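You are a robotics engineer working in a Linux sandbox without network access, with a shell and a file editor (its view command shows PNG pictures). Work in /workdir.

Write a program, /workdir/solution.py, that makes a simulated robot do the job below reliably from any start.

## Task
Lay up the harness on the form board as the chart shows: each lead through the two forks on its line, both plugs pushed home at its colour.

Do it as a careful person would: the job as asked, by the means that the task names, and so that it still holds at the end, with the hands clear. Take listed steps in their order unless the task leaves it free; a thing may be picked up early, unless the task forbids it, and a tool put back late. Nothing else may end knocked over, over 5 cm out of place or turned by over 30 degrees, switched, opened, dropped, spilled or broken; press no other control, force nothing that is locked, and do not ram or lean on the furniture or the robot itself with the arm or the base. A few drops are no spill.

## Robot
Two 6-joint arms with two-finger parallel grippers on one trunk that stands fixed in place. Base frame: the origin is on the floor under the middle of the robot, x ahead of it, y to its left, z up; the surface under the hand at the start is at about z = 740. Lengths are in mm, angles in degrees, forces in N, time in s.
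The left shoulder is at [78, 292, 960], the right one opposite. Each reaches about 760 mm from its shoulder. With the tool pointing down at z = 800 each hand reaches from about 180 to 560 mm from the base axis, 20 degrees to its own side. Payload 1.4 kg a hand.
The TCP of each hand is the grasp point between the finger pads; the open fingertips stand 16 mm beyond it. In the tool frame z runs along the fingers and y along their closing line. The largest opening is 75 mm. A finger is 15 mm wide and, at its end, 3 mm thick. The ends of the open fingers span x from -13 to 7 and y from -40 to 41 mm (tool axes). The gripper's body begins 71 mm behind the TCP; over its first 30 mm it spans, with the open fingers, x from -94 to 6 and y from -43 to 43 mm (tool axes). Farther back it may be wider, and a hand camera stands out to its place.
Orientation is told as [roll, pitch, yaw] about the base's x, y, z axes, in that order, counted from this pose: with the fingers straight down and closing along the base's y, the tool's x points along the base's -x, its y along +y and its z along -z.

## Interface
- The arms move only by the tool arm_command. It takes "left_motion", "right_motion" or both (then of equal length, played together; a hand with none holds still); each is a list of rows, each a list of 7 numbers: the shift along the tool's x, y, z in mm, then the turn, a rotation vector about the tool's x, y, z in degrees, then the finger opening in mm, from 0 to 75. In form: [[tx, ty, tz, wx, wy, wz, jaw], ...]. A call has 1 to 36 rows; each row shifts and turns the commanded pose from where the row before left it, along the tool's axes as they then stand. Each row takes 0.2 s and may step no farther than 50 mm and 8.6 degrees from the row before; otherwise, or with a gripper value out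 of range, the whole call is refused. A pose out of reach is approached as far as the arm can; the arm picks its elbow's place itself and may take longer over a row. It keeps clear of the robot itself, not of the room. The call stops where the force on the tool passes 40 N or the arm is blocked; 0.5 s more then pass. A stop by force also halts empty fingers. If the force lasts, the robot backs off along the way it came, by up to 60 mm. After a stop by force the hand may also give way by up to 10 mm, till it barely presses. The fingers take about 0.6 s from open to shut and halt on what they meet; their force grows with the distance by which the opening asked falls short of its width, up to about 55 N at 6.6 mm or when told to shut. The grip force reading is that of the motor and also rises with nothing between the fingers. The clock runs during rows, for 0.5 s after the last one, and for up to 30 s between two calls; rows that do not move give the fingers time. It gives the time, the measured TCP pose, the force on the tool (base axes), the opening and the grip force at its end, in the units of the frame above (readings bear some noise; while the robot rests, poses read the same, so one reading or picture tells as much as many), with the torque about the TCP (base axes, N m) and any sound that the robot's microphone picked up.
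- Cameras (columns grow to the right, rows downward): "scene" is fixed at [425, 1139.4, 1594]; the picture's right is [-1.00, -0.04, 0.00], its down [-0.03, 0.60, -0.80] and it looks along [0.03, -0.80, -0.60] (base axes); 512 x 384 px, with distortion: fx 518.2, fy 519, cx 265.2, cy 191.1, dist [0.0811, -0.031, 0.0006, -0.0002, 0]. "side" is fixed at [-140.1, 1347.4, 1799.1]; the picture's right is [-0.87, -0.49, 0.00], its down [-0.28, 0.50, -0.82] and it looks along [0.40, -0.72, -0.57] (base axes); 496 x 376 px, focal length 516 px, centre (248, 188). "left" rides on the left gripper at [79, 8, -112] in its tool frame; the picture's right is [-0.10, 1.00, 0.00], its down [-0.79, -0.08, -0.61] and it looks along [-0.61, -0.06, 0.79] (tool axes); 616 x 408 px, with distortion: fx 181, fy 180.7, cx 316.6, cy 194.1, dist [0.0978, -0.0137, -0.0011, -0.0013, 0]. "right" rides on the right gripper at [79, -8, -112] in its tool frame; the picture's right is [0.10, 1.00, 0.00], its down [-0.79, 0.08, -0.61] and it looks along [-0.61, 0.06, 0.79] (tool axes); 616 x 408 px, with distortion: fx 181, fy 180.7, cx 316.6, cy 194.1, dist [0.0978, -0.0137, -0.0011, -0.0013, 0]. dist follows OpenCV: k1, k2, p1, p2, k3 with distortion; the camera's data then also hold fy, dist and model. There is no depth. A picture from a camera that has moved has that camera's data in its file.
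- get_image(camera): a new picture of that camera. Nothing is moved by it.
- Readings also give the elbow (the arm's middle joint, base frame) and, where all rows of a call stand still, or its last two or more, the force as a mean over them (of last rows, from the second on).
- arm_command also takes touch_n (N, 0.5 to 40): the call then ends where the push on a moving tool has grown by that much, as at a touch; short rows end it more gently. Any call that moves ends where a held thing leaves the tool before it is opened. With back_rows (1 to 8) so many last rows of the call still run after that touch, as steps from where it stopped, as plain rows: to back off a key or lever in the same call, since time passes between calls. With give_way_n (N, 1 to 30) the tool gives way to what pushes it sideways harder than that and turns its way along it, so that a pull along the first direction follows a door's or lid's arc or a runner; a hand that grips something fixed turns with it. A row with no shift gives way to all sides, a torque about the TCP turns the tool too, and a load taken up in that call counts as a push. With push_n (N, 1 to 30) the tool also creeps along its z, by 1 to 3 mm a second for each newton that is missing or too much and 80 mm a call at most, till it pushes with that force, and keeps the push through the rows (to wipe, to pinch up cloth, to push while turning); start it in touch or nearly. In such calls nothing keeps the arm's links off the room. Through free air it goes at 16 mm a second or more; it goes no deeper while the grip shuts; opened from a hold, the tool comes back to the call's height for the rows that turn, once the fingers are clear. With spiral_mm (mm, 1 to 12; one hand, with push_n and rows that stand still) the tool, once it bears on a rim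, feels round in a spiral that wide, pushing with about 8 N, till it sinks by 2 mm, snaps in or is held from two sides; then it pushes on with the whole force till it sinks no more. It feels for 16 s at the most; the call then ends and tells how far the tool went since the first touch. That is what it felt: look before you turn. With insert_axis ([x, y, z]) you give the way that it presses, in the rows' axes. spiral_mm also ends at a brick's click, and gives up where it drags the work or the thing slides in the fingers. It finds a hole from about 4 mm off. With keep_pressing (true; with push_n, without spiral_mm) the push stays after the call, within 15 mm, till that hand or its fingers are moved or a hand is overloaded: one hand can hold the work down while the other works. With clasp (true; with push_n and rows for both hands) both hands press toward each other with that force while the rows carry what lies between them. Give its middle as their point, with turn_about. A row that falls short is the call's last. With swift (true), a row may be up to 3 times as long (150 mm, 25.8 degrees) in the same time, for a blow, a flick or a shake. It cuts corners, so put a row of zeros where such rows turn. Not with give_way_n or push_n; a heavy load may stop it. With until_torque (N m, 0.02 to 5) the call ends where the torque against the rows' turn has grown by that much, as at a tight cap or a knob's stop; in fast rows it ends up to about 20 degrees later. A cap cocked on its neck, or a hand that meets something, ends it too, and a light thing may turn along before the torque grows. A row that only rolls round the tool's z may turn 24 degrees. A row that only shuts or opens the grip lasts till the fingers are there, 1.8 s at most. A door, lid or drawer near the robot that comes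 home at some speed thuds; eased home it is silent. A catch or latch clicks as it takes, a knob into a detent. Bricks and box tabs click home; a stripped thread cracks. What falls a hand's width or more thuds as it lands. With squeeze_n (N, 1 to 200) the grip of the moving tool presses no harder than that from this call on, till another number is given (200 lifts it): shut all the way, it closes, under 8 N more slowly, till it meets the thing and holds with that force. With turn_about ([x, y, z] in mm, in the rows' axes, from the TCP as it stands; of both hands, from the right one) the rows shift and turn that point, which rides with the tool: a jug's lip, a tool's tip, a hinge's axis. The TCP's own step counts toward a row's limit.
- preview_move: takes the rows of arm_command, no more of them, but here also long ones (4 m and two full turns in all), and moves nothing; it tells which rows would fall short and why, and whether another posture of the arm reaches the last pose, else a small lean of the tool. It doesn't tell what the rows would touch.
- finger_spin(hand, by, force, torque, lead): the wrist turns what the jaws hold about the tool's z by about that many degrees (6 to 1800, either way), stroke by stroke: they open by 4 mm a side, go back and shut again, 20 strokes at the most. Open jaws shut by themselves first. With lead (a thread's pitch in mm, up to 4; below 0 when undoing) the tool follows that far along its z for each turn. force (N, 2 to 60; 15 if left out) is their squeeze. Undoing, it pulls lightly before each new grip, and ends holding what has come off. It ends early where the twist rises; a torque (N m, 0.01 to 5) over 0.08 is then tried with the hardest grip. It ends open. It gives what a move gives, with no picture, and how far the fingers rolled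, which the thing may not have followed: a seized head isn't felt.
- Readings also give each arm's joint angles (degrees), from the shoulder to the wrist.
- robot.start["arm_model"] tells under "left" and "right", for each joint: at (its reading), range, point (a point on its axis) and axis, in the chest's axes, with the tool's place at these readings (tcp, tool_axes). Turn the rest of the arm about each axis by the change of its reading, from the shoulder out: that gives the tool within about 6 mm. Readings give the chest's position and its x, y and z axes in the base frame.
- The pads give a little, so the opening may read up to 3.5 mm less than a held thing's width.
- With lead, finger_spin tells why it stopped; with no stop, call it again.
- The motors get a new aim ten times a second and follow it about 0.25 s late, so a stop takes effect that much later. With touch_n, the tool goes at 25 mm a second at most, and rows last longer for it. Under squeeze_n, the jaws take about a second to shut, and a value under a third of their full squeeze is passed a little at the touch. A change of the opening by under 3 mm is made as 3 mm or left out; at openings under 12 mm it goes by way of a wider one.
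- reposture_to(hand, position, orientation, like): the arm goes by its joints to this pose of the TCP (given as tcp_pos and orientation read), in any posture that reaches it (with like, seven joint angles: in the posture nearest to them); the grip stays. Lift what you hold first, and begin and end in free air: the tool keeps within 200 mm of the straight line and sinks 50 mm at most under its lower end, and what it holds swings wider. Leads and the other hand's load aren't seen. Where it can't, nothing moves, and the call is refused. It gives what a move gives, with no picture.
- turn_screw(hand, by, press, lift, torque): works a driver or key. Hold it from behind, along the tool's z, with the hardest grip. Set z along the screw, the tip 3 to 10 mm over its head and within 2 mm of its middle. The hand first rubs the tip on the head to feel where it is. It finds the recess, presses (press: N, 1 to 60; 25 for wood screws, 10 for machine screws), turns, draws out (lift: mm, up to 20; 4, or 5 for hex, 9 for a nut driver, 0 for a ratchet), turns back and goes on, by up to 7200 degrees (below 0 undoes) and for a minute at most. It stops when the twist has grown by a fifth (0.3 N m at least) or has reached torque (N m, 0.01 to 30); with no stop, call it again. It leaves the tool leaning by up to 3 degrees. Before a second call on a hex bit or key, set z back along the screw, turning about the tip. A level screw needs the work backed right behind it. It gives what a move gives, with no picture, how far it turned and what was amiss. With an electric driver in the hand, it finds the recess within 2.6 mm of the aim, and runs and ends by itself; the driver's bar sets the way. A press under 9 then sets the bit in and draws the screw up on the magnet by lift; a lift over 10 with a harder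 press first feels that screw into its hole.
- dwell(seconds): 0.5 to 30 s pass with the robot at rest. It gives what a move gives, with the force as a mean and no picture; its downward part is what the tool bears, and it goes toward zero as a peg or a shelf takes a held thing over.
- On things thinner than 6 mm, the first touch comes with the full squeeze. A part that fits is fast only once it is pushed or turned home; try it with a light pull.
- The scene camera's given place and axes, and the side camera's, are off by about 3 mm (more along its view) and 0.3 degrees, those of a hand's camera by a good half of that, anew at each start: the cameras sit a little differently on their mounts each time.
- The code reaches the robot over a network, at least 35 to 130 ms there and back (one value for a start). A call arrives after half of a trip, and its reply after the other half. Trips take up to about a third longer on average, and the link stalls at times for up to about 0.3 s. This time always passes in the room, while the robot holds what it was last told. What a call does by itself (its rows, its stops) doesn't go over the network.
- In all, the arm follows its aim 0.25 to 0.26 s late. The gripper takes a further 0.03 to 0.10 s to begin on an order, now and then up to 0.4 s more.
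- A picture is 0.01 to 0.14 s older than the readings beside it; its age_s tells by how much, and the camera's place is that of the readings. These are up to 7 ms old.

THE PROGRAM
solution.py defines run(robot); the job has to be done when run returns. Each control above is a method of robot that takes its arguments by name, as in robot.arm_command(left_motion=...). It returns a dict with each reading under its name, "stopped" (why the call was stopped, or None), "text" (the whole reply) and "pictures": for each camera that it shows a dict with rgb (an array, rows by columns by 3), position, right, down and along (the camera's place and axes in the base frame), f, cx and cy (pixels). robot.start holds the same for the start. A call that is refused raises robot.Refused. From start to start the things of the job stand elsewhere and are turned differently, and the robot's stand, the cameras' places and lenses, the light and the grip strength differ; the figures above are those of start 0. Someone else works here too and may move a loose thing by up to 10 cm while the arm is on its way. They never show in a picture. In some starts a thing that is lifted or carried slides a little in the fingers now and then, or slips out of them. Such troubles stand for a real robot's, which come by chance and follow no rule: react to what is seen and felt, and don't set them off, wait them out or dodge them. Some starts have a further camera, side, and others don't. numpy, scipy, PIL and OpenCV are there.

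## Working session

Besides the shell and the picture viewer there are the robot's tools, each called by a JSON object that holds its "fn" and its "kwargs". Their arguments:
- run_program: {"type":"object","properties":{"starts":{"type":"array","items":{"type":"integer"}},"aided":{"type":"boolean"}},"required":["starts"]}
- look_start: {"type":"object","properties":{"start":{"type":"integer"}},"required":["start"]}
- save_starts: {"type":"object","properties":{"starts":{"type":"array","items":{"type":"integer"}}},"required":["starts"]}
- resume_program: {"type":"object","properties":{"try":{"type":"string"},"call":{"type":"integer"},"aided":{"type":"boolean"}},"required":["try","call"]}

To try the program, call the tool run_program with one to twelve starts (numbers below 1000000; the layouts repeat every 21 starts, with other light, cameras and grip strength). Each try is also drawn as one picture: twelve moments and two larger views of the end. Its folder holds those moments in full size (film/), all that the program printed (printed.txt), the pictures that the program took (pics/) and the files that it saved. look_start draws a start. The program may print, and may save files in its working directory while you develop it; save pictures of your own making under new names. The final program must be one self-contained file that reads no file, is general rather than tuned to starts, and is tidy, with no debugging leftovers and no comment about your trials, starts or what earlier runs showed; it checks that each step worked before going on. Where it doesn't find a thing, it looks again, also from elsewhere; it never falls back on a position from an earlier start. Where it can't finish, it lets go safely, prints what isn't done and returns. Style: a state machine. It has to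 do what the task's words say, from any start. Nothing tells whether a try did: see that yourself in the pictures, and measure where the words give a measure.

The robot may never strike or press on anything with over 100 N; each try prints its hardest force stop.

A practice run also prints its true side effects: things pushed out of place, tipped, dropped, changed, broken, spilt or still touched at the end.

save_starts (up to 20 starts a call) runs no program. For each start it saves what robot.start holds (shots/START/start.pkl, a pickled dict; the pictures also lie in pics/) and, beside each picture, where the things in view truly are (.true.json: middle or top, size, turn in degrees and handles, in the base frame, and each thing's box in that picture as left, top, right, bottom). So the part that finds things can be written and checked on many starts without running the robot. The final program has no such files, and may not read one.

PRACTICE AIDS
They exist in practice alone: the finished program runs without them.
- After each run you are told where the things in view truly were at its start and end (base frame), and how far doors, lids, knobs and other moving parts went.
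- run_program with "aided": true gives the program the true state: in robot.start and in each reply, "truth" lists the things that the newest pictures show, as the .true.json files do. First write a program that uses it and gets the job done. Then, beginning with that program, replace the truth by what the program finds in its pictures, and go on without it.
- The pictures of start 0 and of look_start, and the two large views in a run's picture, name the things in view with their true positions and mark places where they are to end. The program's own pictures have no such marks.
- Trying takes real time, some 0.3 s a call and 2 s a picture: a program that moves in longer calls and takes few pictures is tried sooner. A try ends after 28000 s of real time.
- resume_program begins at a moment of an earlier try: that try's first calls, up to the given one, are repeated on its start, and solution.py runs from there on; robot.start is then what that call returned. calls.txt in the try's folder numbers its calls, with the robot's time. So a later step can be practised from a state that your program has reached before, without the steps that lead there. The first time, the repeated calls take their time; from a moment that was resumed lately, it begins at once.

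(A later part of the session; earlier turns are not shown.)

View /workdir/runs/014_start0/film.png

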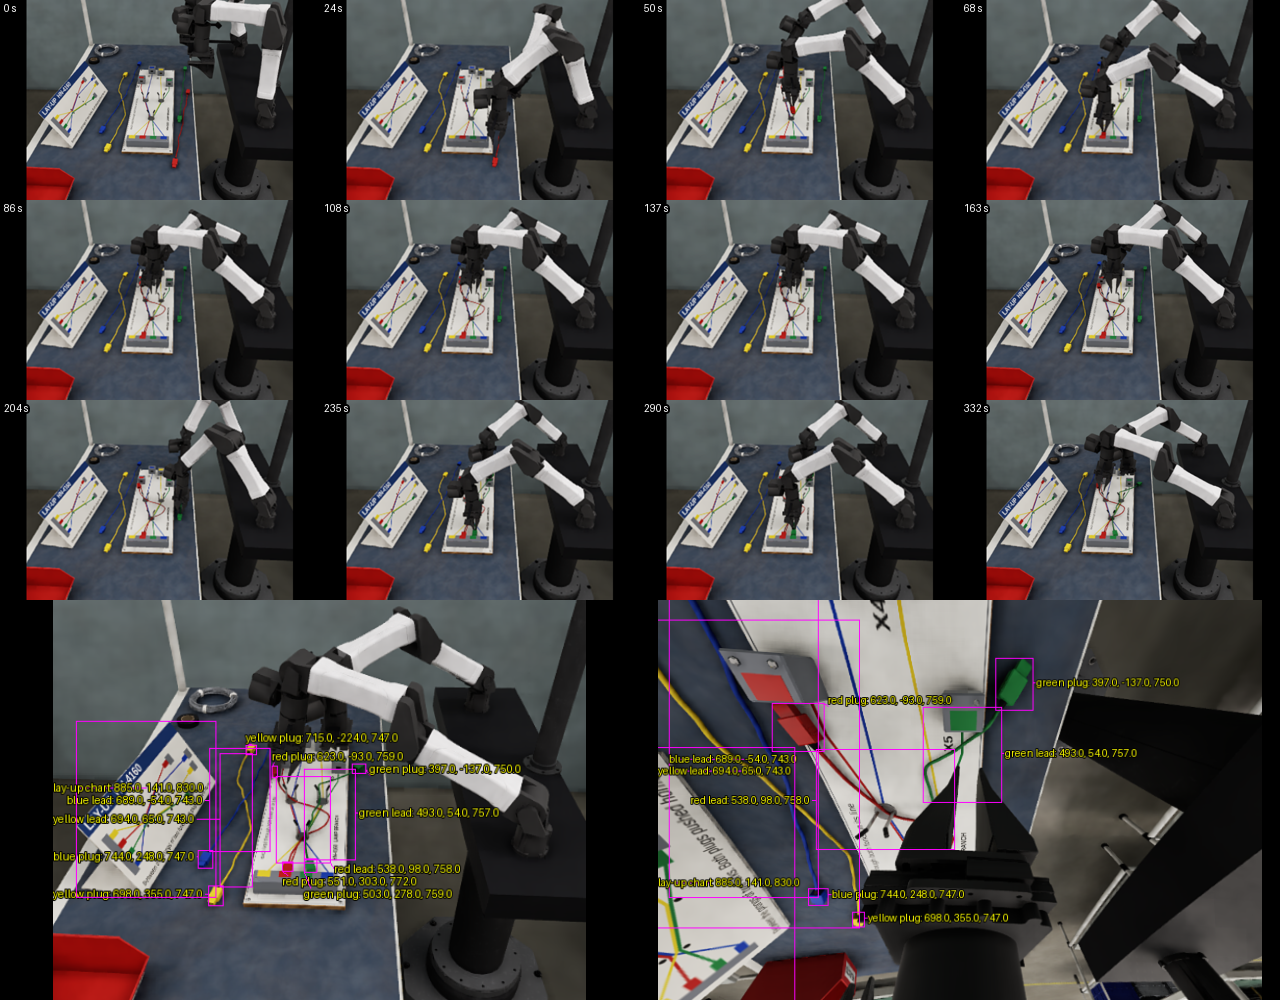

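```bash
cd /workdir; sed -n 49,85p runs/014_start0/printed.txt | cut -c1-130; ls runs/014_start0/pics/*scene.png runs/014_start0/pics/*side.png | xargs -n1 basename | tr '\n' ' '
```

```text
grip 0.0 [0. 0. 0.]
151 sight gB (161, 168) 0.88 boot [ 2.   6.2 88.7] [-1.  -0.1  0.2] w 18.8 err [0.6 0.6 0.4] y-0 p-0
153 sight gB (167, 189) 0.85 boot [ 1.3  3.6 35.3] [-0.6 -0.   0.7] w 18.8 err [0.3 0.7 0.4] y-1 p-0
159 butt gB (149, 204) 0.76 boot [ 3.6 -0.4  9.8] [0.2 0.5 0.5] w 12.8 err [0.4 0.4 0.4] y-1 p-0 [ 0.4 -2.   0.3]
161 butt gB (148, 194) 0.83 boot [ 3.3 -0.3  9.6] [0.3 1.1 0.3] w 12.9 err [0.3 0.8 0.6] y-1 p-0 [ 0.3 -1.6  0.2]
163 butt gB (144, 196) 0.78 boot [ 3.2 -0.   9.6] [ 0.1  1.5 -0.1] w 12.9 err [0.2 0.6 0.6] y-1 p-1 [ 0.  -1.4  0.2]
165 butt gB (157, 200) 0.75 boot [ 0.1 -1.2  9.7] [-1.  -0.8  0.1] w 12.8 err [-0.3  1.2  0.9] y-1 p-1 [1.4 1.3 0.2]
168 shut gB (161, 206) 0.84 boot [ 0.3 -0.6  9.4] [-0.3 -0.2  0.3] w 7.0 err [-0.4  1.   0.7] y-1 p-3
grip 0.0 [0. 0. 0.]
170 sight gA (160, 189) 0.86 boot [-11.6  -4.8  88.4] [-0.1 -0.1  0.6] w 16.6 err [-0.3 -1.6  0.5] y-0 p-0
grip 0.0 [0. 0. 0.]
172 sight gA (154, 188) 0.95 boot [10.4 -7.  93.8] [ 0.7  0.7 -0.1] w 16.6 err [ 0.1 -1.2  0.5] y-0 p-0
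174 sight gA (176, 211) 0.91 boot [ 9.4 -5.2 36.7] [-0.3  0.8 -0.3] w 16.6 err [-0.3 -1.7  0.4] y0 p-0
183 butt gA (194, 233) 0.77 boot [ 4.6  2.  10.6] [ 0.4  0.1 -0.7] w 12.8 err [-0.5 -0.8  0.5] y1 p-0 [-2.2 -3.1  1.1]
185 butt gA (190, 232) 0.82 boot [ 4.6  1.8 10.6] [ 0.4  1.  -0.3] w 12.9 err [-0.6 -0.9  0.6] y0 p-1 [-1.9 -2.9  1.1]
187 butt gA (190, 230) 0.79 boot [ 4.3  1.2 10.4] [0.4 1.6 0.2] w 12.9 err [-0.7 -0.9  0.7] y-0 p-1 [-1.2 -2.6  1. ]
189 butt gA (193, 230) 0.77 boot [ 4.1  0.9 10.4] [0.4 1.7 0.5] w 12.9 err [-0.7 -0.9  0.7] y-1 p-1 [-1.  -2.3  1. ]
192 shut gA (195, 235) 0.85 boot [ 2.7  2.5 10.9] [-5.1  2.8  0.3] w 6.3 err [-0.6 -1.6 -0.2] y1 p-4
194 hold gA (189, 245) 0.87 boot [ 3.   2.4 11.1] [-4.6  0.   0.2] w 6.3 err [-0.6 -0.7 -1.5] y1 p3
197 hold gB (182, 217) 0.84 boot [ 1.3 -0.4  9.9] [ 0.1 -2.5 -0.2] w 7.0 err [-0.   0.4 -0.3] y-0 p5
206 hold gA (152, 166) 0.89 boot [ 3.2  2.4 11.3] [-4.5  1.9  0.4] w 6.3 err [-0.4 -0.4 -1.6] y0 p-3
210 hold gA (153, 162) 0.86 boot [ 3.6  2.4 11.3] [-4.6  3.7  0.5] w 6.3 err [ 0.4 -0.3 -1.2] y0 p-1
213 hold gA (154, 162) 0.86 boot [ 3.9  2.4 11.3] [-4.2  4.7  0.4] w 6.3 err [ 0.5 -0.2 -1.1] y1 p-2
213 push gA 3 [-2.4  0.  -1.9] [ 0.1 -4.9  0.3]
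220 hold gA (154, 166) 0.85 boot [ 3.9  2.4 11.3] [-4.4  5.4  0.4] w 6.3 err [ 0.2  0.4 -0.2] y0 p2
223 hold gA (156, 166) 0.85 boot [ 3.9  2.4 11.1] [-4.6  5.8  0.6] w 6.3 err [ 0.6 -0.   0.1] y0 p3
226 hold gA (158, 169) 0.85 boot [ 4.   2.5 11.1] [-4.5  5.4  0.5] w 6.3 err [-0.1 -0.2 -0.2] y1 p5
229 hold gA (160, 166) 0.91 boot [ 4.2  2.5 11. ] [-4.3  4.3  0.1] w 6.1 err [-0.1 -0.1 -0.1] y1 p8
229 push gA 3 [0.6 1.1 2.1] [-0.8 -2.8 -0.6]
231 hold gA (159, 166) 0.94 boot [ 3.9  2.5 11. ] [-3.9  2.8 -0.3] w 6.1 err [-0.  -0.5 -0.4] y1 p10
231 push gA 9 [0.5 1.7 1.3] [-1.5 -8.4 -1.9]
238 hold gA (155, 162) 0.87 boot [ 4.1  2.5 10.9] [-4.4  1.6 -0.2] w 6.1 err [ 0.7 -0.1 -1. ] y0 p5
241 hold gA (157, 164) 0.88 boot [ 4.   2.5 10.8] [-4.3  1.  -0.4] w 6.1 err [-0.1  0.3 -0.6] y0 p3
244 hold gA (154, 162) 0.93 boot [ 4.1  2.5 10.6] [-4.1  1.7 -0.2] w 6.1 err [-0.2 -0.3 -0.8] y1 p1
247 hold gA (155, 164) 0.90 boot [ 4.   2.4 10.5] [-4.2  1.8 -0.1] w 6.1 err [0.2 0.2 0.2] y1 p1
250 hold gA (155, 164) 0.93 boot [ 4.   2.4 10.3] [-4.   1.3 -0.1] w 6.1 err [ 0.6 -0.3 -0.7] y1 p3
253 hold gA (155, 164) 0.90 boot [ 4.2  2.5 10.3] [-3.9  1.  -0.2] w 6.1 err [ 0.1  0.3 -0.1] y0 p4
000_scene.png 000_side.png 050_scene.png 052_scene.png 053_side.png 055_scene.png 078_scene.png 171_scene.png 172_side.png 229_scene.png 231_scene.png 232_side.png 234_scene.png 327_scene.png 349_scene.png 350_side.png 
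```

```bash
cd /workdir && ls src dev runs && wc -l src/*.py && cat src/a_geom.py src/b_board.py
```

```text
dev:
an1.py
an2.py
avg.py
ba.py
ba2.py
common.py
e2.py
e3.py
e4.py
e5.py
e6.py
e7.py
e8.py
e9.py
exp.py
head.py
kin.py
kin0.py
lib.py
mk.sh
mont.py
plugdim.py
shots
tr.py
trace.py
util.py

runs:
002_start1
003_start0
004_start0
005_start0
006_start0
007_start0
008_start0
009_start0
010_start0
011_start0
012_start0
013_start0
014_start0

src:
a_geom.py
b_board.py
c_view.py
d_arm.py
e_plan.py
f_find.py
g_job.py
  129 src/a_geom.py
   60 src/b_board.py
  243 src/c_view.py
  209 src/d_arm.py
   91 src/e_plan.py
   83 src/f_find.py
  154 src/g_job.py
  969 total
import itertools

import cv2
import numpy as np
from scipy.spatial.transform import Rotation

# ---------------------------------------------------------------- poses (4 x 4, mm and degrees)

X, Y, Z = np.eye(3)
DOWN = np.diag([-1.0, 1.0, -1.0])


def turn(vector):
    """Rotation matrix of a rotation vector in degrees."""
    return cv2.Rodrigues(np.radians(np.asarray(vector, float)))[0]


def turn_of(matrix):
    return np.degrees(Rotation.from_matrix(matrix).as_rotvec())


def pose(position=(0, 0, 0), rotation=np.eye(3)):
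    out = np.eye(4)
    out[:3, :3], out[:3, 3] = rotation, position
    return out


def inv(t):
    return pose(-t[:3, :3].T @ t[:3, 3], t[:3, :3].T)


def apply(t, points):
    return np.asarray(points, float) @ t[:3, :3].T + t[:3, 3]


def shifted(t, shift):
    return pose(t[:3, 3] + shift, t[:3, :3])


def nudged(t, step):
    """The pose shifted by step[:3] and turned about its own origin by step[3:], in outer axes."""
    return pose(t[:3, 3] + step[:3], turn(step[3:]) @ t[:3, :3])


def step_between(a, b):
    """The step that nudges a to b."""
    return np.r_[b[:3, 3] - a[:3, 3], turn_of(b[:3, :3] @ a[:3, :3].T)]


def norm(v):
    return np.linalg.norm(v, axis=-1)


def unit(v):
    v = np.asarray(v, float)
    return v / np.maximum(norm(v), 1e-9)[..., None]


def ray_hits_boxes(origins, directions, boxes, reach=np.inf):
    """Whether each ray meets one of the axis-parallel boxes (n, 2, 3) within reach times its direction."""
    d = np.where(np.abs(directions) < 1e-9, 1e-9, directions)[:, None]
    o = np.broadcast_to(origins, directions.shape)[:, None]
    t0, t1 = (boxes[None, :, 0] - o) / d, (boxes[None, :, 1] - o) / d
    enter, leave = np.minimum(t0, t1).max(2), np.maximum(t0, t1).min(2)
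    return ((leave > np.maximum(enter, 0)) & (enter < reach)).any(1)


# ---------------------------------------------------------------- the arms' kinematics

JOINT_RANGE = np.array([[-148, 173], [-88, 118], [2, 175], [-88, 88], [2, 178], [-118, 118]], float)
SHOULDER_OUT, UPPER_ARM, FOREARM, WRIST = 20.0, 264.0, np.array([245.0, 0, 60.0]), 74.0
HAND = np.array([-44.0, 0, -166.3])
FOREARM_LENGTH = float(norm(FOREARM))
FOREARM_ANGLE = float(np.degrees(np.arctan2(FOREARM[2], FOREARM[0])))
FULL_STRETCH = UPPER_ARM + FOREARM_LENGTH


class Chain:
    """Forward and inverse kinematics of one arm."""

    def __init__(self, base, mirror):
        self.base, self.mirror = np.asarray(base, float), mirror

    def frames(self, q):
        """Points and axes of the six joints, and the tool's pose."""
        m = self.mirror
        axes = (m * Z, Y, Y, Y, -m * X, -m * Z)
        links = (SHOULDER_OUT * X, UPPER_ARM * Z, FOREARM, -WRIST * Z, 0 * Z, HAND)
        p, r, points, directions = self.base, np.eye(3), [], []
        for axis, angle, link in zip(axes, q - np.array([0, 0, 90, 90, 90, 0]), links):
            points.append(p)
            directions.append(r @ axis)
            r = r @ turn(axis * angle)
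            p = p + r @ link
        return np.array(points), np.array(directions), pose(p, r @ DOWN)

    def forward(self, q):
        return self.frames(q)[2]

    def jacobian(self, q, point=None):
        """Motion of a point on the tool (mm) and the tool's turn (degrees) for a degree of each joint."""
        points, axes, tool = self.frames(q)
        point = tool[:3, 3] if point is None else point
        return np.hstack([np.radians(np.cross(axes, point - points)), axes]).T

    def solve(self, tool):
        """Joint angles for a pose, and how far the wrist stands from the shoulder."""
        r = tool[:3, :3] @ DOWN
        wrist = tool[:3, 3] - r @ HAND - self.base
        heading = np.degrees(np.arctan2(wrist[1], wrist[0]))
        back = turn(-heading * Z)
        m = back @ r
        pitch, side, roll = np.degrees([np.arctan2(m[0, 2], m[2, 2]), -np.arcsin(np.clip(m[1, 2], -1, 1)),
                                        np.arctan2(m[1, 0], m[1, 1])])
        w = back @ wrist + turn(pitch * Y) @ (WRIST * Z) - SHOULDER_OUT * X
        stretch = np.hypot(w[0], w[2])
        cosine = (stretch ** 2 - UPPER_ARM ** 2 - FOREARM_LENGTH ** 2) / (2 * UPPER_ARM * FOREARM_LENGTH)
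        bend = np.arccos(np.clip(cosine, -1, 1))
        lead = np.arctan2(FOREARM_LENGTH * np.sin(bend), UPPER_ARM + FOREARM_LENGTH * np.cos(bend))
        q2, q3 = np.degrees(np.arctan2(w[0], w[2]) - lead), np.degrees(bend) + FOREARM_ANGLE
        return np.array([self.mirror * heading, q2, q3, pitch + 180 - q2 - q3,
                         90 - self.mirror * side, -self.mirror * roll]), stretch

    def margin(self, tool):
        """How well a pose lies in reach: the least of stretch (mm) and joint travel (degrees) to spare."""
        q, stretch = self.solve(tool)
        return min(FULL_STRETCH - stretch, np.min(q - JOINT_RANGE[:, 0]), np.min(JOINT_RANGE[:, 1] - q))


# ---------------------------------------------------------------- the form board and the plugs
# Board frame: origin in the middle of the board's top, y along it towards the socket strip.

COLOURS = ("red", "green", "blue", "yellow")
BOARD_HALF = np.array([104.8, 329.6])
BOARD_THICKNESS = 12.0
HOUSING_HEIGHT, HOUSING_DEPTH, HOUSING_HALF_WIDTH, STRIP_HALF_WIDTH = 38.0, 34.0, 20.0, 88.0
HOLE_HEIGHT, HOLE_HALF = 20.0, (7.3, 4.7)
FORKS = np.array([[0.0, 120.0], [40.0, -20.0], [-40.0, -20.0]])
# For each line: its socket in the strip, its second fork, its single socket, and its offset in the forks.
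LINES = {"red": ((22, 269.8), 1, (78, -170.2), 5.0), "blue": ((-66, 269.8), 1, (28, -280.2), 1.6),
         "yellow": ((66, 269.8), 2, (-26, -260.2), -1.7), "green": ((-22, 269.8), 2, (-78, -150.2), -5.3)}
HOUSINGS = np.array([[(-STRIP_HALF_WIDTH, 269.8, 0), (STRIP_HALF_WIDTH, 269.8 + HOUSING_DEPTH, HOUSING_HEIGHT)]]
                    + [[(x - HOUSING_HALF_WIDTH, y - HOUSING_DEPTH, 0), (x + HOUSING_HALF_WIDTH, y, HOUSING_HEIGHT)]
                       for _, _, (x, y), _ in LINES.values()])

# Plug frame: origin in the middle of the body, y towards the nose, z through the broad face.
BODY_HALF, NOSE_HALF = np.array([10.0, 14.0, 7.5]), np.array([7.0, 6.0, 4.5])
BOOT = np.array([0, -BODY_HALF[1] - 4, 0])
NOSE_TIP = np.array([0, BODY_HALF[1] + 2 * NOSE_HALF[1], 0])
NOSE_LENGTH = 2 * NOSE_HALF[1]
# From the middle of one plug's body to the other's.
LEAD_LENGTH = {"red": 486.0, "green": 466.0, "blue": 611.0, "yellow": 591.0}


def plug_boxes():
    nose = np.array([0, BODY_HALF[1] + NOSE_HALF[1], 0])
    return np.array([[-BODY_HALF, BODY_HALF], [nose - NOSE_HALF, nose + NOSE_HALF]])


def board_marks():
    """Points on the board's lines and edges: place, way along, way to the marked side, kind, colour."""
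    marks = []

    def stroke(a, b, side, kind, colour, count, margin):
        a, b = np.asarray(a, float), np.asarray(b, float)
        for t in np.linspace(margin, 1 - margin, count):
            marks.append((a + (b - a) * t, unit(b - a), side, kind, colour))

    def rectangle(middle, u, v, inward, kind, colour, counts, margin=0.2):
        for a, b, count in ((u, v, counts[0]), (-u, v, counts[0]), (v, u, counts[1]), (-v, u, counts[1])):
            stroke(middle + a - b, middle + a + b, -inward * unit(a), kind, colour, count, margin)

    rectangle(0 * Z, BOARD_HALF[0] * X, BOARD_HALF[1] * Y, 1, "rim", "white", (60, 24), 0.02)
    for colour, (a, fork, b, offset) in LINES.items():
        line = [a, (a[0], a[1] - 36), FORKS[0] + (offset, 0), FORKS[fork] + (0.9 * offset, 0), (b[0], b[1] + 36), b]
        for i, (count, margin) in enumerate(((4, 0.15), (10, 0.22), (10, 0.18), (12, 0.15), (4, 0.15))):
            stroke([*line[i], 0], [*line[i + 1], 0], X, "line", colour, count, margin)
        for (x, y), way in ((a, 1), (b, -1)):
            rectangle(np.array([x, y + 11.2 * way, HOUSING_HEIGHT + 0.3]), 13.05 * X, 9.1 * Y, 1, "label", colour, (5, 7))
            rectangle(np.array([x, y, HOLE_HEIGHT]), HOLE_HALF[0] * X, HOLE_HALF[1] * Z, -1, "hole", "grey", (3, 3))
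    for fork, angle in itertools.product(FORKS, np.arange(16) * 22.5 + 11):
        out = turn(angle * Z) @ X
        marks.append((np.r_[fork, 0.8] + 16 * out, np.cross(Z, out), out, "foot", "white"))
    return [np.array(column) for column in zip(*marks)]


MARK_POINT, MARK_ALONG, MARK_SIDE, MARK_KIND, MARK_COLOUR = board_marks()
```

```bash
cd /workdir && cat src/c_view.py
```

```text
# ---------------------------------------------------------------- pictures

def sample(image, points):
    """Bilinear values of an image at pixel positions of any shape (..., 2)."""
    flat = np.asarray(points, np.float32).reshape(-1, 2)
    count = len(flat)
    grid = np.resize(flat, (count // 1000 + 1, 1000, 2)) if count else np.zeros((1, 1, 2), np.float32)
    values = cv2.remap(image, grid, None, cv2.INTER_LINEAR, borderMode=cv2.BORDER_REPLICATE)
    return values.reshape(-1, *image.shape[2:])[:count].reshape(*np.shape(points)[:-1], *image.shape[2:])


def best_peaks(response, offsets, floor, spread):
    """For each row the strongest peak near offset 0: its offset, and whether there is one."""
    mid, before, after = response[:, 1:-1], response[:, :-2], response[:, 2:]
    worth = np.where((mid >= before) & (mid > after) & (mid > np.reshape(floor, (-1, 1))), mid, 0)
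    worth = worth * np.exp(-0.5 * (offsets[1:-1] / spread) ** 2)
    i, rows = worth.argmax(1), np.arange(len(worth))
    b, m, a = before[rows, i], mid[rows, i], after[rows, i]
    fine = 0.5 * (b - a) / np.minimum(b - 2 * m + a, -1e-9)
    return offsets[i + 1] + np.clip(fine, -1, 1) * (offsets[1] - offsets[0]), worth[rows, i] > 0


def robust_step(residuals, state, centre, weights, scale):
    """One Gauss-Newton step on residuals(state), drawn towards centre; gives the new state and its covariance."""
    r = residuals(state)
    jac = np.stack([(residuals(state + 0.01 * e) - r) / 0.01 for e in np.eye(len(state))], 1)
    w = 4 / (1 + (r / scale) ** 2) ** 2
    covariance = np.linalg.inv(jac.T @ (jac * w[:, None]) + np.diag(weights))
    return state - covariance @ (jac.T @ (w * r) + weights * (state - centre)), covariance


class View:
    """A picture with its camera. The camera's pose (x right, y down, z along) is refined against the board."""

    def __init__(self, picture, white=None):
        u, _, vt = np.linalg.svd(np.array([picture["right"], picture["down"], picture["along"]], float).T)
        self.camera = pose(picture["position"], u @ vt)
        self.focal = np.array([picture["f"], picture.get("fy", picture["f"])], float)
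        self.centre = np.array([picture["cx"], picture["cy"]], float)
        self.dist = np.asarray(picture.get("dist", np.zeros(5)), float)
        rgb = np.asarray(picture["rgb"], np.float32)
        self.size = np.array(rgb.shape[1::-1])
        if white is None:
            least = rgb.min(2)
            white = np.median(rgb[least >= np.percentile(least, 97)], 0)
        self.white = white
        self.raw, self.rgb = rgb, rgb / np.asarray(white, np.float32)
        r, g, b = self.rgb.transpose(2, 0, 1)
        self.maps = {"red": np.maximum(0, r - g - 0.25 * np.maximum(g - b, 0)) / 0.6,
                     "green": np.maximum(0, g - r - 0.4 * np.maximum(b - g, 0)) / 0.35,
                     "blue": np.maximum(0, b - g - 0.08) / 0.4,
                     "yellow": np.maximum(0, np.minimum(r, g) - b) / 0.65,
                     "white": self.rgb.min(2), "grey": self.rgb.mean(2)}
        self.blocked = np.zeros(rgb.shape[:2], bool)
        self.purities = {}

    def purity(self, colour):
        """From 0 to 1, how surely each pixel has a lead's colour, be it lit or shaded."""
        if colour not in self.purities:
            r, g, b = self.rgb.transpose(2, 0, 1)
            lead, low, high = {"red": (r - np.maximum(g, b) - 2 * np.maximum(g - b - 0.05, 0), 0.2, 0.45),
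                               "green": (g - np.maximum(r, b), 0.1, 0.3),
                               "blue": (b - np.maximum(r, g), 0.27, 0.42),
                               "yellow": (np.minimum(r, g) - b - np.abs(r - 1.1 * g), 0.15, 0.4)}[colour]
            self.purities[colour] = np.clip((lead / (self.rgb.max(2) + 0.06) - low) / (high - low), 0, 1)
        return self.purities[colour]

    def project(self, points, camera=None):
        camera = self.camera if camera is None else camera
        q = (np.asarray(points, float) - camera[:3, 3]) @ camera[:3, :3]
        depth = np.maximum(q[..., 2], 1e-3)
        x, y = np.clip(q[..., 0] / depth, -3, 3), np.clip(q[..., 1] / depth, -3, 3)
        k1, k2, p1, p2, k3 = self.dist
        r2 = x * x + y * y
        radial = 1 + r2 * (k1 + r2 * (k2 + r2 * k3))
        uv = np.stack([x * radial + 2 * p1 * x * y + p2 * (r2 + 2 * x * x),
                       y * radial + p1 * (r2 + 2 * y * y) + 2 * p2 * x * y], -1) * self.focal + self.centre
        corner = np.sum((self.size / 2 / self.focal) ** 2)
        return np.where(((q[..., 2] < 5) | (r2 > 1.2 * corner))[..., None], -1e3, uv)

    def rays(self, pixels):
        matrix = np.array([[self.focal[0], 0, self.centre[0]], [0, self.focal[1], self.centre[1]], [0, 0, 1]])
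        xy = cv2.undistortPoints(np.asarray(pixels, float).reshape(-1, 1, 2), matrix, self.dist)[:, 0]
        return np.c_[xy, np.ones(len(xy))] @ self.camera[:3, :3].T

    def open_at(self, pixels, border=3):
        """Whether pixels lie in the picture and clear of the robot."""
        inside = np.all((pixels > border) & (pixels < self.size - 1 - border), -1)
        u, v = np.moveaxis(np.clip(np.round(pixels), 0, self.size - 1).astype(int), -1, 0)
        return inside & ~self.blocked[v, u]

    def block_gripper(self):
        """Marks the hand's own dark fingers and body in a hand camera's picture."""
        zone = np.zeros(self.blocked.shape, np.uint8)
        outline = np.array([(-62, -32), (62, -32), (168, 70), (100, 215), (-100, 215), (-168, 70)])
        cv2.fillPoly(zone, [np.round(outline * self.focal / 181 + self.centre).astype(np.int32)], 1)
        smooth = cv2.blur(self.rgb, (3, 3))
        dark = (smooth.max(2) < 0.36) & (np.ptp(smooth, axis=2) < 0.06)
        self.fingers = cv2.morphologyEx(zone & dark, cv2.MORPH_OPEN, np.ones((3, 3), np.uint8)) > 0
        self.blocked = cv2.dilate(self.fingers.astype(np.uint8), np.ones((5, 5), np.uint8)) > 0

    # ---- the board

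    def match_board(self, camera, span, covered=()):
        """Looks across each visible mark for its line or edge. The camera is given in the board's frame."""
        uv = self.project(MARK_POINT, camera)
        along = unit(self.project(MARK_POINT + MARK_ALONG, camera) - uv)
        normal = along[:, ::-1] * (-1, 1)
        scale = np.sum((self.project(MARK_POINT + MARK_SIDE, camera) - uv) * normal, 1)
        normal, scale = normal * np.sign(scale)[:, None], np.abs(scale)
        sight = camera[:3, 3] - MARK_POINT
        use = self.open_at(uv) & (scale > 0.12) & (scale < 20)
        use &= ~ray_hits_boxes(MARK_POINT, sight, HOUSINGS + [[1.0], [-1.0]], 1)
        use &= ~((MARK_KIND == "hole") & ((sight[:, 1] * MARK_POINT[:, 1] > 0) | (scale < 0.7)))
        use &= ~((MARK_KIND == "foot") & (scale < 0.6))
        use &= ~(np.isin(MARK_COLOUR, covered) & (MARK_KIND == "line"))
        index = np.flatnonzero(use)
        offsets = np.arange(-span - 4, span + 4.01, 0.5)
        points = uv[index, None] + offsets[:, None] * normal[index, None]
        profiles = np.zeros(points.shape[:2], np.float32)
        for colour in set(MARK_COLOUR[index]):
            rows = MARK_COLOUR[index] == colour
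            profiles[rows] = sample(self.maps[colour], points[rows])
        is_line = MARK_KIND[index] == "line"
        inner = offsets[7:-7]
        sigma = np.where(is_line, np.clip(1.3 * scale[index], 0.75, 3), 1.0)[:, None, None]
        s = (offsets[None, None] - inner[None, :, None]) / sigma
        kernel = np.where(is_line[:, None, None], 0.2 * (1 - s * s), 0.5 * s) * np.exp(-0.5 * s * s) / sigma
        response = np.einsum("nij,nj->ni", kernel - kernel.mean(2, keepdims=True), profiles)
        floor = np.where(is_line, 0.05, np.where(np.isin(MARK_KIND[index], ("hole", "foot")), 0.1, 0.22))
        found, ok = best_peaks(response, inner, floor, 0.8 * span)
        return index[ok], (uv[index] + found[:, None] * normal[index])[ok], normal[index][ok], len(index)

    def coarse_turn(self, frame, mount, extent):
        """The turn of the camera's carrier that lays the board's coloured marks best on their colours."""
        coloured = np.isin(MARK_COLOUR, COLOURS)
        points = (MARK_POINT + 3 * MARK_SIDE * (MARK_KIND == "label")[:, None])[coloured]
        layer = np.array([COLOURS.index(c) for c in MARK_COLOUR[coloured]])
        distance = np.stack([cv2.distanceTransform((self.maps[c] < 0.35).astype(np.uint8), cv2.DIST_L2, 3)
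                             for c in COLOURS])
        best = np.zeros(3)
        for stride, count in ((2.0, int(np.ceil(extent / 2))), (1.0, 1)):
            near = np.exp(-0.5 * (np.minimum(distance, 99) / (2.5 * stride)) ** 2)
            scores = []
            for cell in itertools.product(range(-count, count + 1), repeat=3):
                angles = best + stride * np.array(cell)
                uv = self.project(points, nudged(frame, np.r_[0, 0, 0, angles]) @ mount)
                seen = self.open_at(uv, 0)
                u, v = np.round(uv[seen]).astype(int).T
                scores.append((near[layer[seen], v, u].sum() + 0.5 * np.sum(~seen) - 0.05 * angles @ angles, *angles))
            best = np.array(max(scores)[1:])
        return best

    def fit_board(self, frame, mount, spread, start=np.zeros(6), spans=(9, 7, 5, 3, 2.5, 2.5), covered=()):
        """Refines frame (in the board's frame), which carries the camera at mount.

        Gives the step found, its covariance, and the counts of marks that fit and that should show."""
        state, weights = np.array(start, float), 1 / np.asarray(spread, float) ** 2
        covariance, fitting, shown = np.diag(1 / weights), 0, 0
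        for span in spans:
            index, found, normal, shown = self.match_board(nudged(frame, state) @ mount, span, covered)
            if len(index) < 12:
                return state, covariance, 0, shown

            def residuals(x):
                return np.sum((self.project(MARK_POINT[index], nudged(frame, x) @ mount) - found) * normal, 1)

            for _ in range(3):
                state, covariance = robust_step(residuals, state, 0, weights, span / 2.5)
            fitting = int(np.sum(np.abs(residuals(state)) < 0.7))
        return state, covariance, fitting, shown

    # ---- plugs

    def plug_outline(self, plug, board):
        """Points of the plug (its own frame) on its visible outline, their pixels and the outward normals there."""
        boxes, eye = plug_boxes(), apply(inv(plug), self.camera[:3, 3])
        points, along, outward = [], [], []
        for low, high in boxes:
            middle, half = (low + high) / 2, (high - low) / 2
            for k, si, sj in itertools.product(range(3), (-1, 1), (-1, 1)):
                ni, nj, way = si * np.eye(3)[k - 1], sj * np.eye(3)[k - 2], np.eye(3)[k]
                edge = middle + (ni + nj) * half
                if ((eye - edge) @ ni > 0) != ((eye - edge) @ nj > 0):
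                    for t in np.linspace(1.5 - half[k], half[k] - 1.5, int(half[k] * 0.7) + 1):
                        points.append(edge + t * way - 0.25 * (ni + nj))
                        along.append(way)
                        outward.append(ni + nj)
        points, along, outward = np.array(points), np.array(along), np.array(outward)
        across = unit(np.cross(along, eye - points))
        across *= np.sign(np.sum(across * outward, 1))[:, None]
        boot = np.array([[(-4.5, -BODY_HALF[1] - 14, -4.5), (4.5, -BODY_HALF[1], 4.5)]])
        free = np.ones(len(points), bool)
        for gap in (0.8, 2.0):
            free &= ~ray_hits_boxes(eye, points + gap * across - eye, np.vstack([boxes, boot]))
        on_board = apply(inv(board) @ plug, points)
        free &= ~ray_hits_boxes(on_board, apply(inv(board), self.camera[:3, 3]) - on_board, HOUSINGS + [[-1.5], [1.5]], 1)
        points, along, across = points[free], along[free], across[free]
        uv = self.project(apply(plug, points))
        normal = unit(self.project(apply(plug, points + along)) - uv)[:, ::-1] * (-1, 1)
        normal *= np.sign(np.sum((self.project(apply(plug, points + across)) - uv) * normal, 1))[:, None]
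        return points, uv, normal

    def match_plug(self, plug, board, colour, span):
        """Looks across the plug's outline for the edge of its colour."""
        points, uv, normal = self.plug_outline(plug, board)
        inside = np.all((uv > 3) & (uv < self.size - 4), 1)
        points, uv, normal = points[inside], uv[inside], normal[inside]
        offsets = np.arange(-span - 3, span + 3.01, 0.5)
        profiles = sample(self.purity(colour), uv[:, None] + offsets[:, None] * normal[:, None])
        s = offsets[None] - offsets[5:-5, None]
        found, ok = best_peaks(profiles @ (-0.5 * s * np.exp(-0.5 * s * s)).T, offsets[5:-5], 0.35, 0.8 * span)
        edge = uv + found[:, None] * normal
        close = np.arange(-2.5, 2.51, 0.25)
        for _ in range(2):
            colours = sample(self.rgb, edge[:, None] + close[:, None] * normal[:, None])
            own, other = colours[:, :3].mean(1), colours[:, -3:].mean(1)
            share = np.einsum("nij,nj->ni", colours - other[:, None], own - other) / (norm(own - other)[:, None] ** 2 + 1e-6)
            edge = edge + np.clip((np.clip(share, -0.1, 1.1).mean(1) - 0.5) * 5.25, -1, 1)[:, None] * normal
        return points[ok], edge[ok], normal[ok], len(points)

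    def fit_plug(self, board, colour, guess, spread, pivot=np.zeros(3), spans=(8, 6, 4, 3, 2, 2)):
        """Refines a plug's pose by its outline, within spread along and about its own axes through pivot.

        Gives the pose and the share of the outline that fits."""
        def moved(x):
            return guess @ nudged(pose(pivot), x) @ pose(-pivot)

        state, weights, share = np.zeros(6), 1 / np.asarray(spread, float) ** 2, 0.0
        for span in spans:
            points, found, normal, shown = self.match_plug(moved(state), board, colour, span)
            if len(points) < 8:
                return guess, 0.0

            def residuals(x):
                return np.sum((self.project(apply(moved(x), points)) - found) * normal, 1)

            for _ in range(3):
                state, _ = robust_step(residuals, state, 0, weights, span / 2.2)
            share = np.sum(np.abs(residuals(state)) < 0.8) / max(shown, 20)
        return moved(state), share
```

```bash
cd /workdir && cat src/d_arm.py
```

```text
# ---------------------------------------------------------------- the arms

CAMERA_MOUNT = {"left": pose((79.2, 8.1, -112.3), turn((-28.46, -31.37, 91.75))),
                "right": pose((78.6, -8.0, -112.5), turn((-30.59, -27.72, 81.12)))}
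JOINT_STIFFNESS = np.array([80.0, 80.0, 80.0, 10.0, 10.0, 10.0])
JOINT_PLAY = np.array([0.35, 1.0, 0.5, 0.5, 0.5, 0.5])


class PoseError:
    """Gaussian-process estimate of the step from a hand's read pose to its true one, learnt from board sightings."""

    def __init__(self, chain):
        self.chain, self.sightings, self.weights = chain, [], None

    def describe(self, read, moment):
        q = self.chain.solve(read)[0]
        jac = self.chain.jacobian(q)
        basis = np.zeros((6, 21))
        basis[3:, :6] = 2.0 * jac[3:]
        basis[:, 6:12] = 0.3 * jac
        basis[:3, 12:15], basis[3:, 15:18] = 4.0 * np.eye(3), 0.4 * np.eye(3)
        basis[:3, 18:] = 1.5 * read[:3, :3]
        place = np.r_[read[:3, 3], 150 * read[:3, 0], 250 * read[:3, 2]]
        return basis, place, moment

    @staticmethod
    def kernel(first, second):
        (basis_a, place_a, time_a), (basis_b, place_b, time_b) = (map(np.array, zip(*s)) for s in (first, second))
        far = norm(place_a[:, None] - place_b[None])
        smooth = np.exp(-0.5 * (far / 250) ** 2)
        local = np.exp(-far / 60 - np.abs(time_a[:, None] - time_b[None]) / 12)
        return (basis_a.reshape(-1, 21) @ basis_b.reshape(-1, 21).T
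                + np.kron(smooth, np.diag([4, 4, 4, 0.5, 0.5, 0.5])) + np.kron(local, np.diag([1, 1, 1, 0.1, 0.1, 0.1])))

    def add(self, read, moment, step, covariance):
        self.sightings.append((self.describe(read, moment), step, covariance))
        if len(self.sightings) > 36:
            places = np.array([s[0][1] for s in self.sightings])
            gaps = norm(places[:, None] - places[None]) + 1e6 * np.tri(len(places))
            del self.sightings[int(gaps[:-6].min(1).argmin())]
        self.known = [s[0] for s in self.sightings]
        gram = self.kernel(self.known, self.known)
        for i, (_, _, noise) in enumerate(self.sightings):
            gram[6 * i:6 * i + 6, 6 * i:6 * i + 6] += noise + 1e-4 * np.eye(6)
        self.inverse = np.linalg.inv(gram)
        self.weights = self.inverse @ np.concatenate([s[1] for s in self.sightings])

    def predict(self, read, moment, with_spread=False):
        here = [self.describe(read, moment)]
        if self.weights is None:
            step, covariance = np.zeros(6), self.kernel(here, here)
        else:
            link = self.kernel(here, self.known)
            step = link @ self.weights
            covariance = self.kernel(here, here) - link @ self.inverse @ link.T if with_spread else None
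        return (step, np.sqrt(np.abs(np.diag(covariance)))) if with_spread else step


class Arm:
    """One arm: what it reads, what it was last told, and where its tool truly is."""

    def __init__(self, side, start):
        joints = start["arm_model"][side]["point"]
        base = np.array(start["chest position"]) + [joints[0][0], joints[0][1], joints[1][2]]
        self.side, self.mount = side, CAMERA_MOUNT[side]
        self.chain = Chain(base, 1 if side == "right" else -1)
        self.error = PoseError(self.chain)
        self.take(start)
        self.command, self.jaw = self.read, self.width

    def take(self, reply):
        angles = Rotation.from_euler("xyz", reply[self.side + "_orientation"], degrees=True)
        self.read = pose(reply[self.side + "_tcp_pos"], angles.as_matrix() @ DOWN)
        self.q = np.delete(reply[self.side + "_joint angles"], 2)
        self.force = np.array(reply[self.side + "_contact_force"])
        self.width, self.time = reply[self.side + "_gripper_width"], reply["time"]

    @property
    def tool(self):
        return nudged(self.read, self.error.predict(self.read, self.time))

    def as_read(self, tool):
        """The pose that the arm reads when its tool truly stands at the given one."""
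        return nudged(tool, -self.error.predict(tool, self.time))

    @property
    def aim(self):
        """The commanded joint angles."""
        return self.chain.solve(self.command)[0]

    def path(self, start, goal, count):
        """Commands from start to goal: along a straight line, or by the joints where that is out of reach."""
        step, shares = step_between(start, goal), np.arange(1, count + 1) / count
        q0, q1 = self.chain.solve(start)[0], self.chain.solve(goal)[0]
        path = [nudged(start, step * share) for share in shares]
        angles = np.array([q0] + [self.chain.solve(p)[0] for p in path])
        if np.abs(np.diff(angles, axis=0)).max() < 25 and all(self.chain.margin(p) > 0.5 for p in path):
            return path
        return [self.chain.forward(np.clip(q0 + (q1 - q0) * share, *(JOINT_RANGE + [1, -1]).T)) for share in shares]

    def yield_to(self, force, point):
        """How far the soft joints give (degrees) when a point of the tool presses with a force."""
        lever = self.chain.jacobian(self.q, apply(self.read, point))[:3] / np.radians(1) / 1000
        return np.degrees(lever.T @ force / JOINT_STIFFNESS)

    def joint_step(self, step, point):
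        """The change of the joints that moves a point of the tool by a small step, the turn counting for less."""
        weights = np.array([1, 1, 1, 0.6, 0.6, 0.6])
        jac = self.chain.jacobian(self.q, apply(self.read, point)) * weights[:, None]
        return np.linalg.solve(jac.T @ jac + np.diag([0.02, 0.3, 0.05, 0.02, 0.02, 0.02]), jac.T @ (weights * step))


class Rig:
    """The robot's two arms and its cameras."""

    def __init__(self, robot):
        self.robot, self.reply = robot, robot.start
        self.left, self.right = self.arms = [Arm(side, robot.start) for side in ("left", "right")]
        self.board = None
        self.whites = {}

    def play(self, paths, **options):
        """Sends each arm its list of commanded poses; tells whether all rows ran."""
        length = max(len(p) for p in paths.values())
        stages = [{arm: arm.command for arm in paths}]
        for i in range(length):
            before = stages[-1]
            steps = {arm: step_between(before[arm], path[min(i, len(path) - 1)]) for arm, path in paths.items()}
            count = int(max(max(norm(s[:3]) / 48, norm(s[3:]) / 8.4) for s in steps.values())) + 1
            stages += [{arm: nudged(before[arm], steps[arm] * (k + 1) / count) for arm in paths} for k in range(count)]
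        for first in range(1, len(stages), 36):
            motions = {}
            for arm in paths:
                rows = motions[arm.side + "_motion"] = []
                for stage in stages[first:first + 36]:
                    step = inv(arm.command) @ stage[arm]
                    rows.append([*step[:3, 3].tolist(), *turn_of(step[:3, :3]).tolist(), float(arm.jaw)])
                    arm.command = stage[arm]
            self.reply = self.robot.arm_command(**motions, **options)
            for arm in self.arms:
                arm.take(self.reply)
            if self.reply["stopped"] or "out of reach" in self.reply["text"]:
                for arm in paths:
                    arm.command = arm.read
                return False
        return True

    def move(self, *stages, stride=30.0, keep_lag=False):
        """Takes the tools through stages, each a true pose for one arm or both.

        With keep_lag, the commands stay as far ahead of the joints as they are now."""
        paths = {arm: [arm.command] for stage in stages for arm in stage}
        for stage in stages:
            goals = {arm: paths[arm][-1] for arm in paths}
            for arm, tool in stage.items():
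                goals[arm] = arm.as_read(tool)
                if keep_lag:
                    goals[arm] = arm.chain.forward(arm.chain.solve(goals[arm])[0] + arm.aim - arm.chain.solve(arm.read)[0])
            steps = [step_between(paths[arm][-1], goals[arm]) for arm in paths]
            count = int(max(max(norm(s[:3]), 4.5 * norm(s[3:])) for s in steps) / stride) + 1
            for arm in paths:
                paths[arm] += arm.path(paths[arm][-1], goals[arm], count)
        return self.play({arm: path[1:] + path[-1:] for arm, path in paths.items()})

    def set_joints(self, arm, angles, rows=2, rest=1):
        start = arm.aim
        rows = max(rows, int(np.abs(angles - start).max() / 3) + 1)
        return self.play({arm: [arm.chain.forward(start + (angles - start) * min(1, (i + 1) / rows))
                                for i in range(rows + rest)]})

    def set_jaws(self, openings, rows=4):
        for arm, opening in openings.items():
            arm.jaw = opening
        return self.play({arm: [arm.command] * rows for arm in openings})

    def settle(self, arm, tool, point=np.zeros(3), tolerance=1.0, tries=3):
        """Works off, in small steps, what a point of the tool lags behind its goal through friction and sag."""
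        goal = arm.as_read(tool)
        for _ in range(tries):
            error = np.r_[apply(goal, point) - apply(arm.read, point), step_between(arm.read, goal)[3:]]
            if norm(error[:3]) < tolerance and norm(error[3:]) < 1.2:
                break
            if not self.set_joints(arm, arm.aim + arm.joint_step(0.9 * error, point)):
                break

    def look(self, arm):
        """A picture from a hand, its camera placed by the board where that shows."""
        view = View(self.robot.get_image(camera=arm.side)["pictures"][arm.side], self.whites.get(arm.side))
        view.block_gripper()
        read = arm.read = view.camera @ inv(arm.mount)
        step, spread = arm.error.predict(read, arm.time, True)
        frame = inv(self.board) @ nudged(read, step)
        spread = 2 * spread + [1, 1, 1, 0.3, 0.3, 0.3]
        start = np.zeros(6)
        if spread[3:].max() > 2.5:
            start[3:] = view.coarse_turn(frame, arm.mount, min(8, 1.5 * spread[3:].max()))
        state, covariance, fitting, shown = view.fit_board(frame, arm.mount, spread, start)
        view.placed = fitting >= 25 and fitting > 0.5 * shown
        view.counts = fitting, shown
        if view.placed:
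            tool = self.board @ nudged(frame, state)
            arm.error.add(read, arm.time, step_between(read, tool), covariance)
            view.tool = tool
        else:
            view.tool = nudged(read, step)
        view.camera = view.tool @ arm.mount
        return view
```

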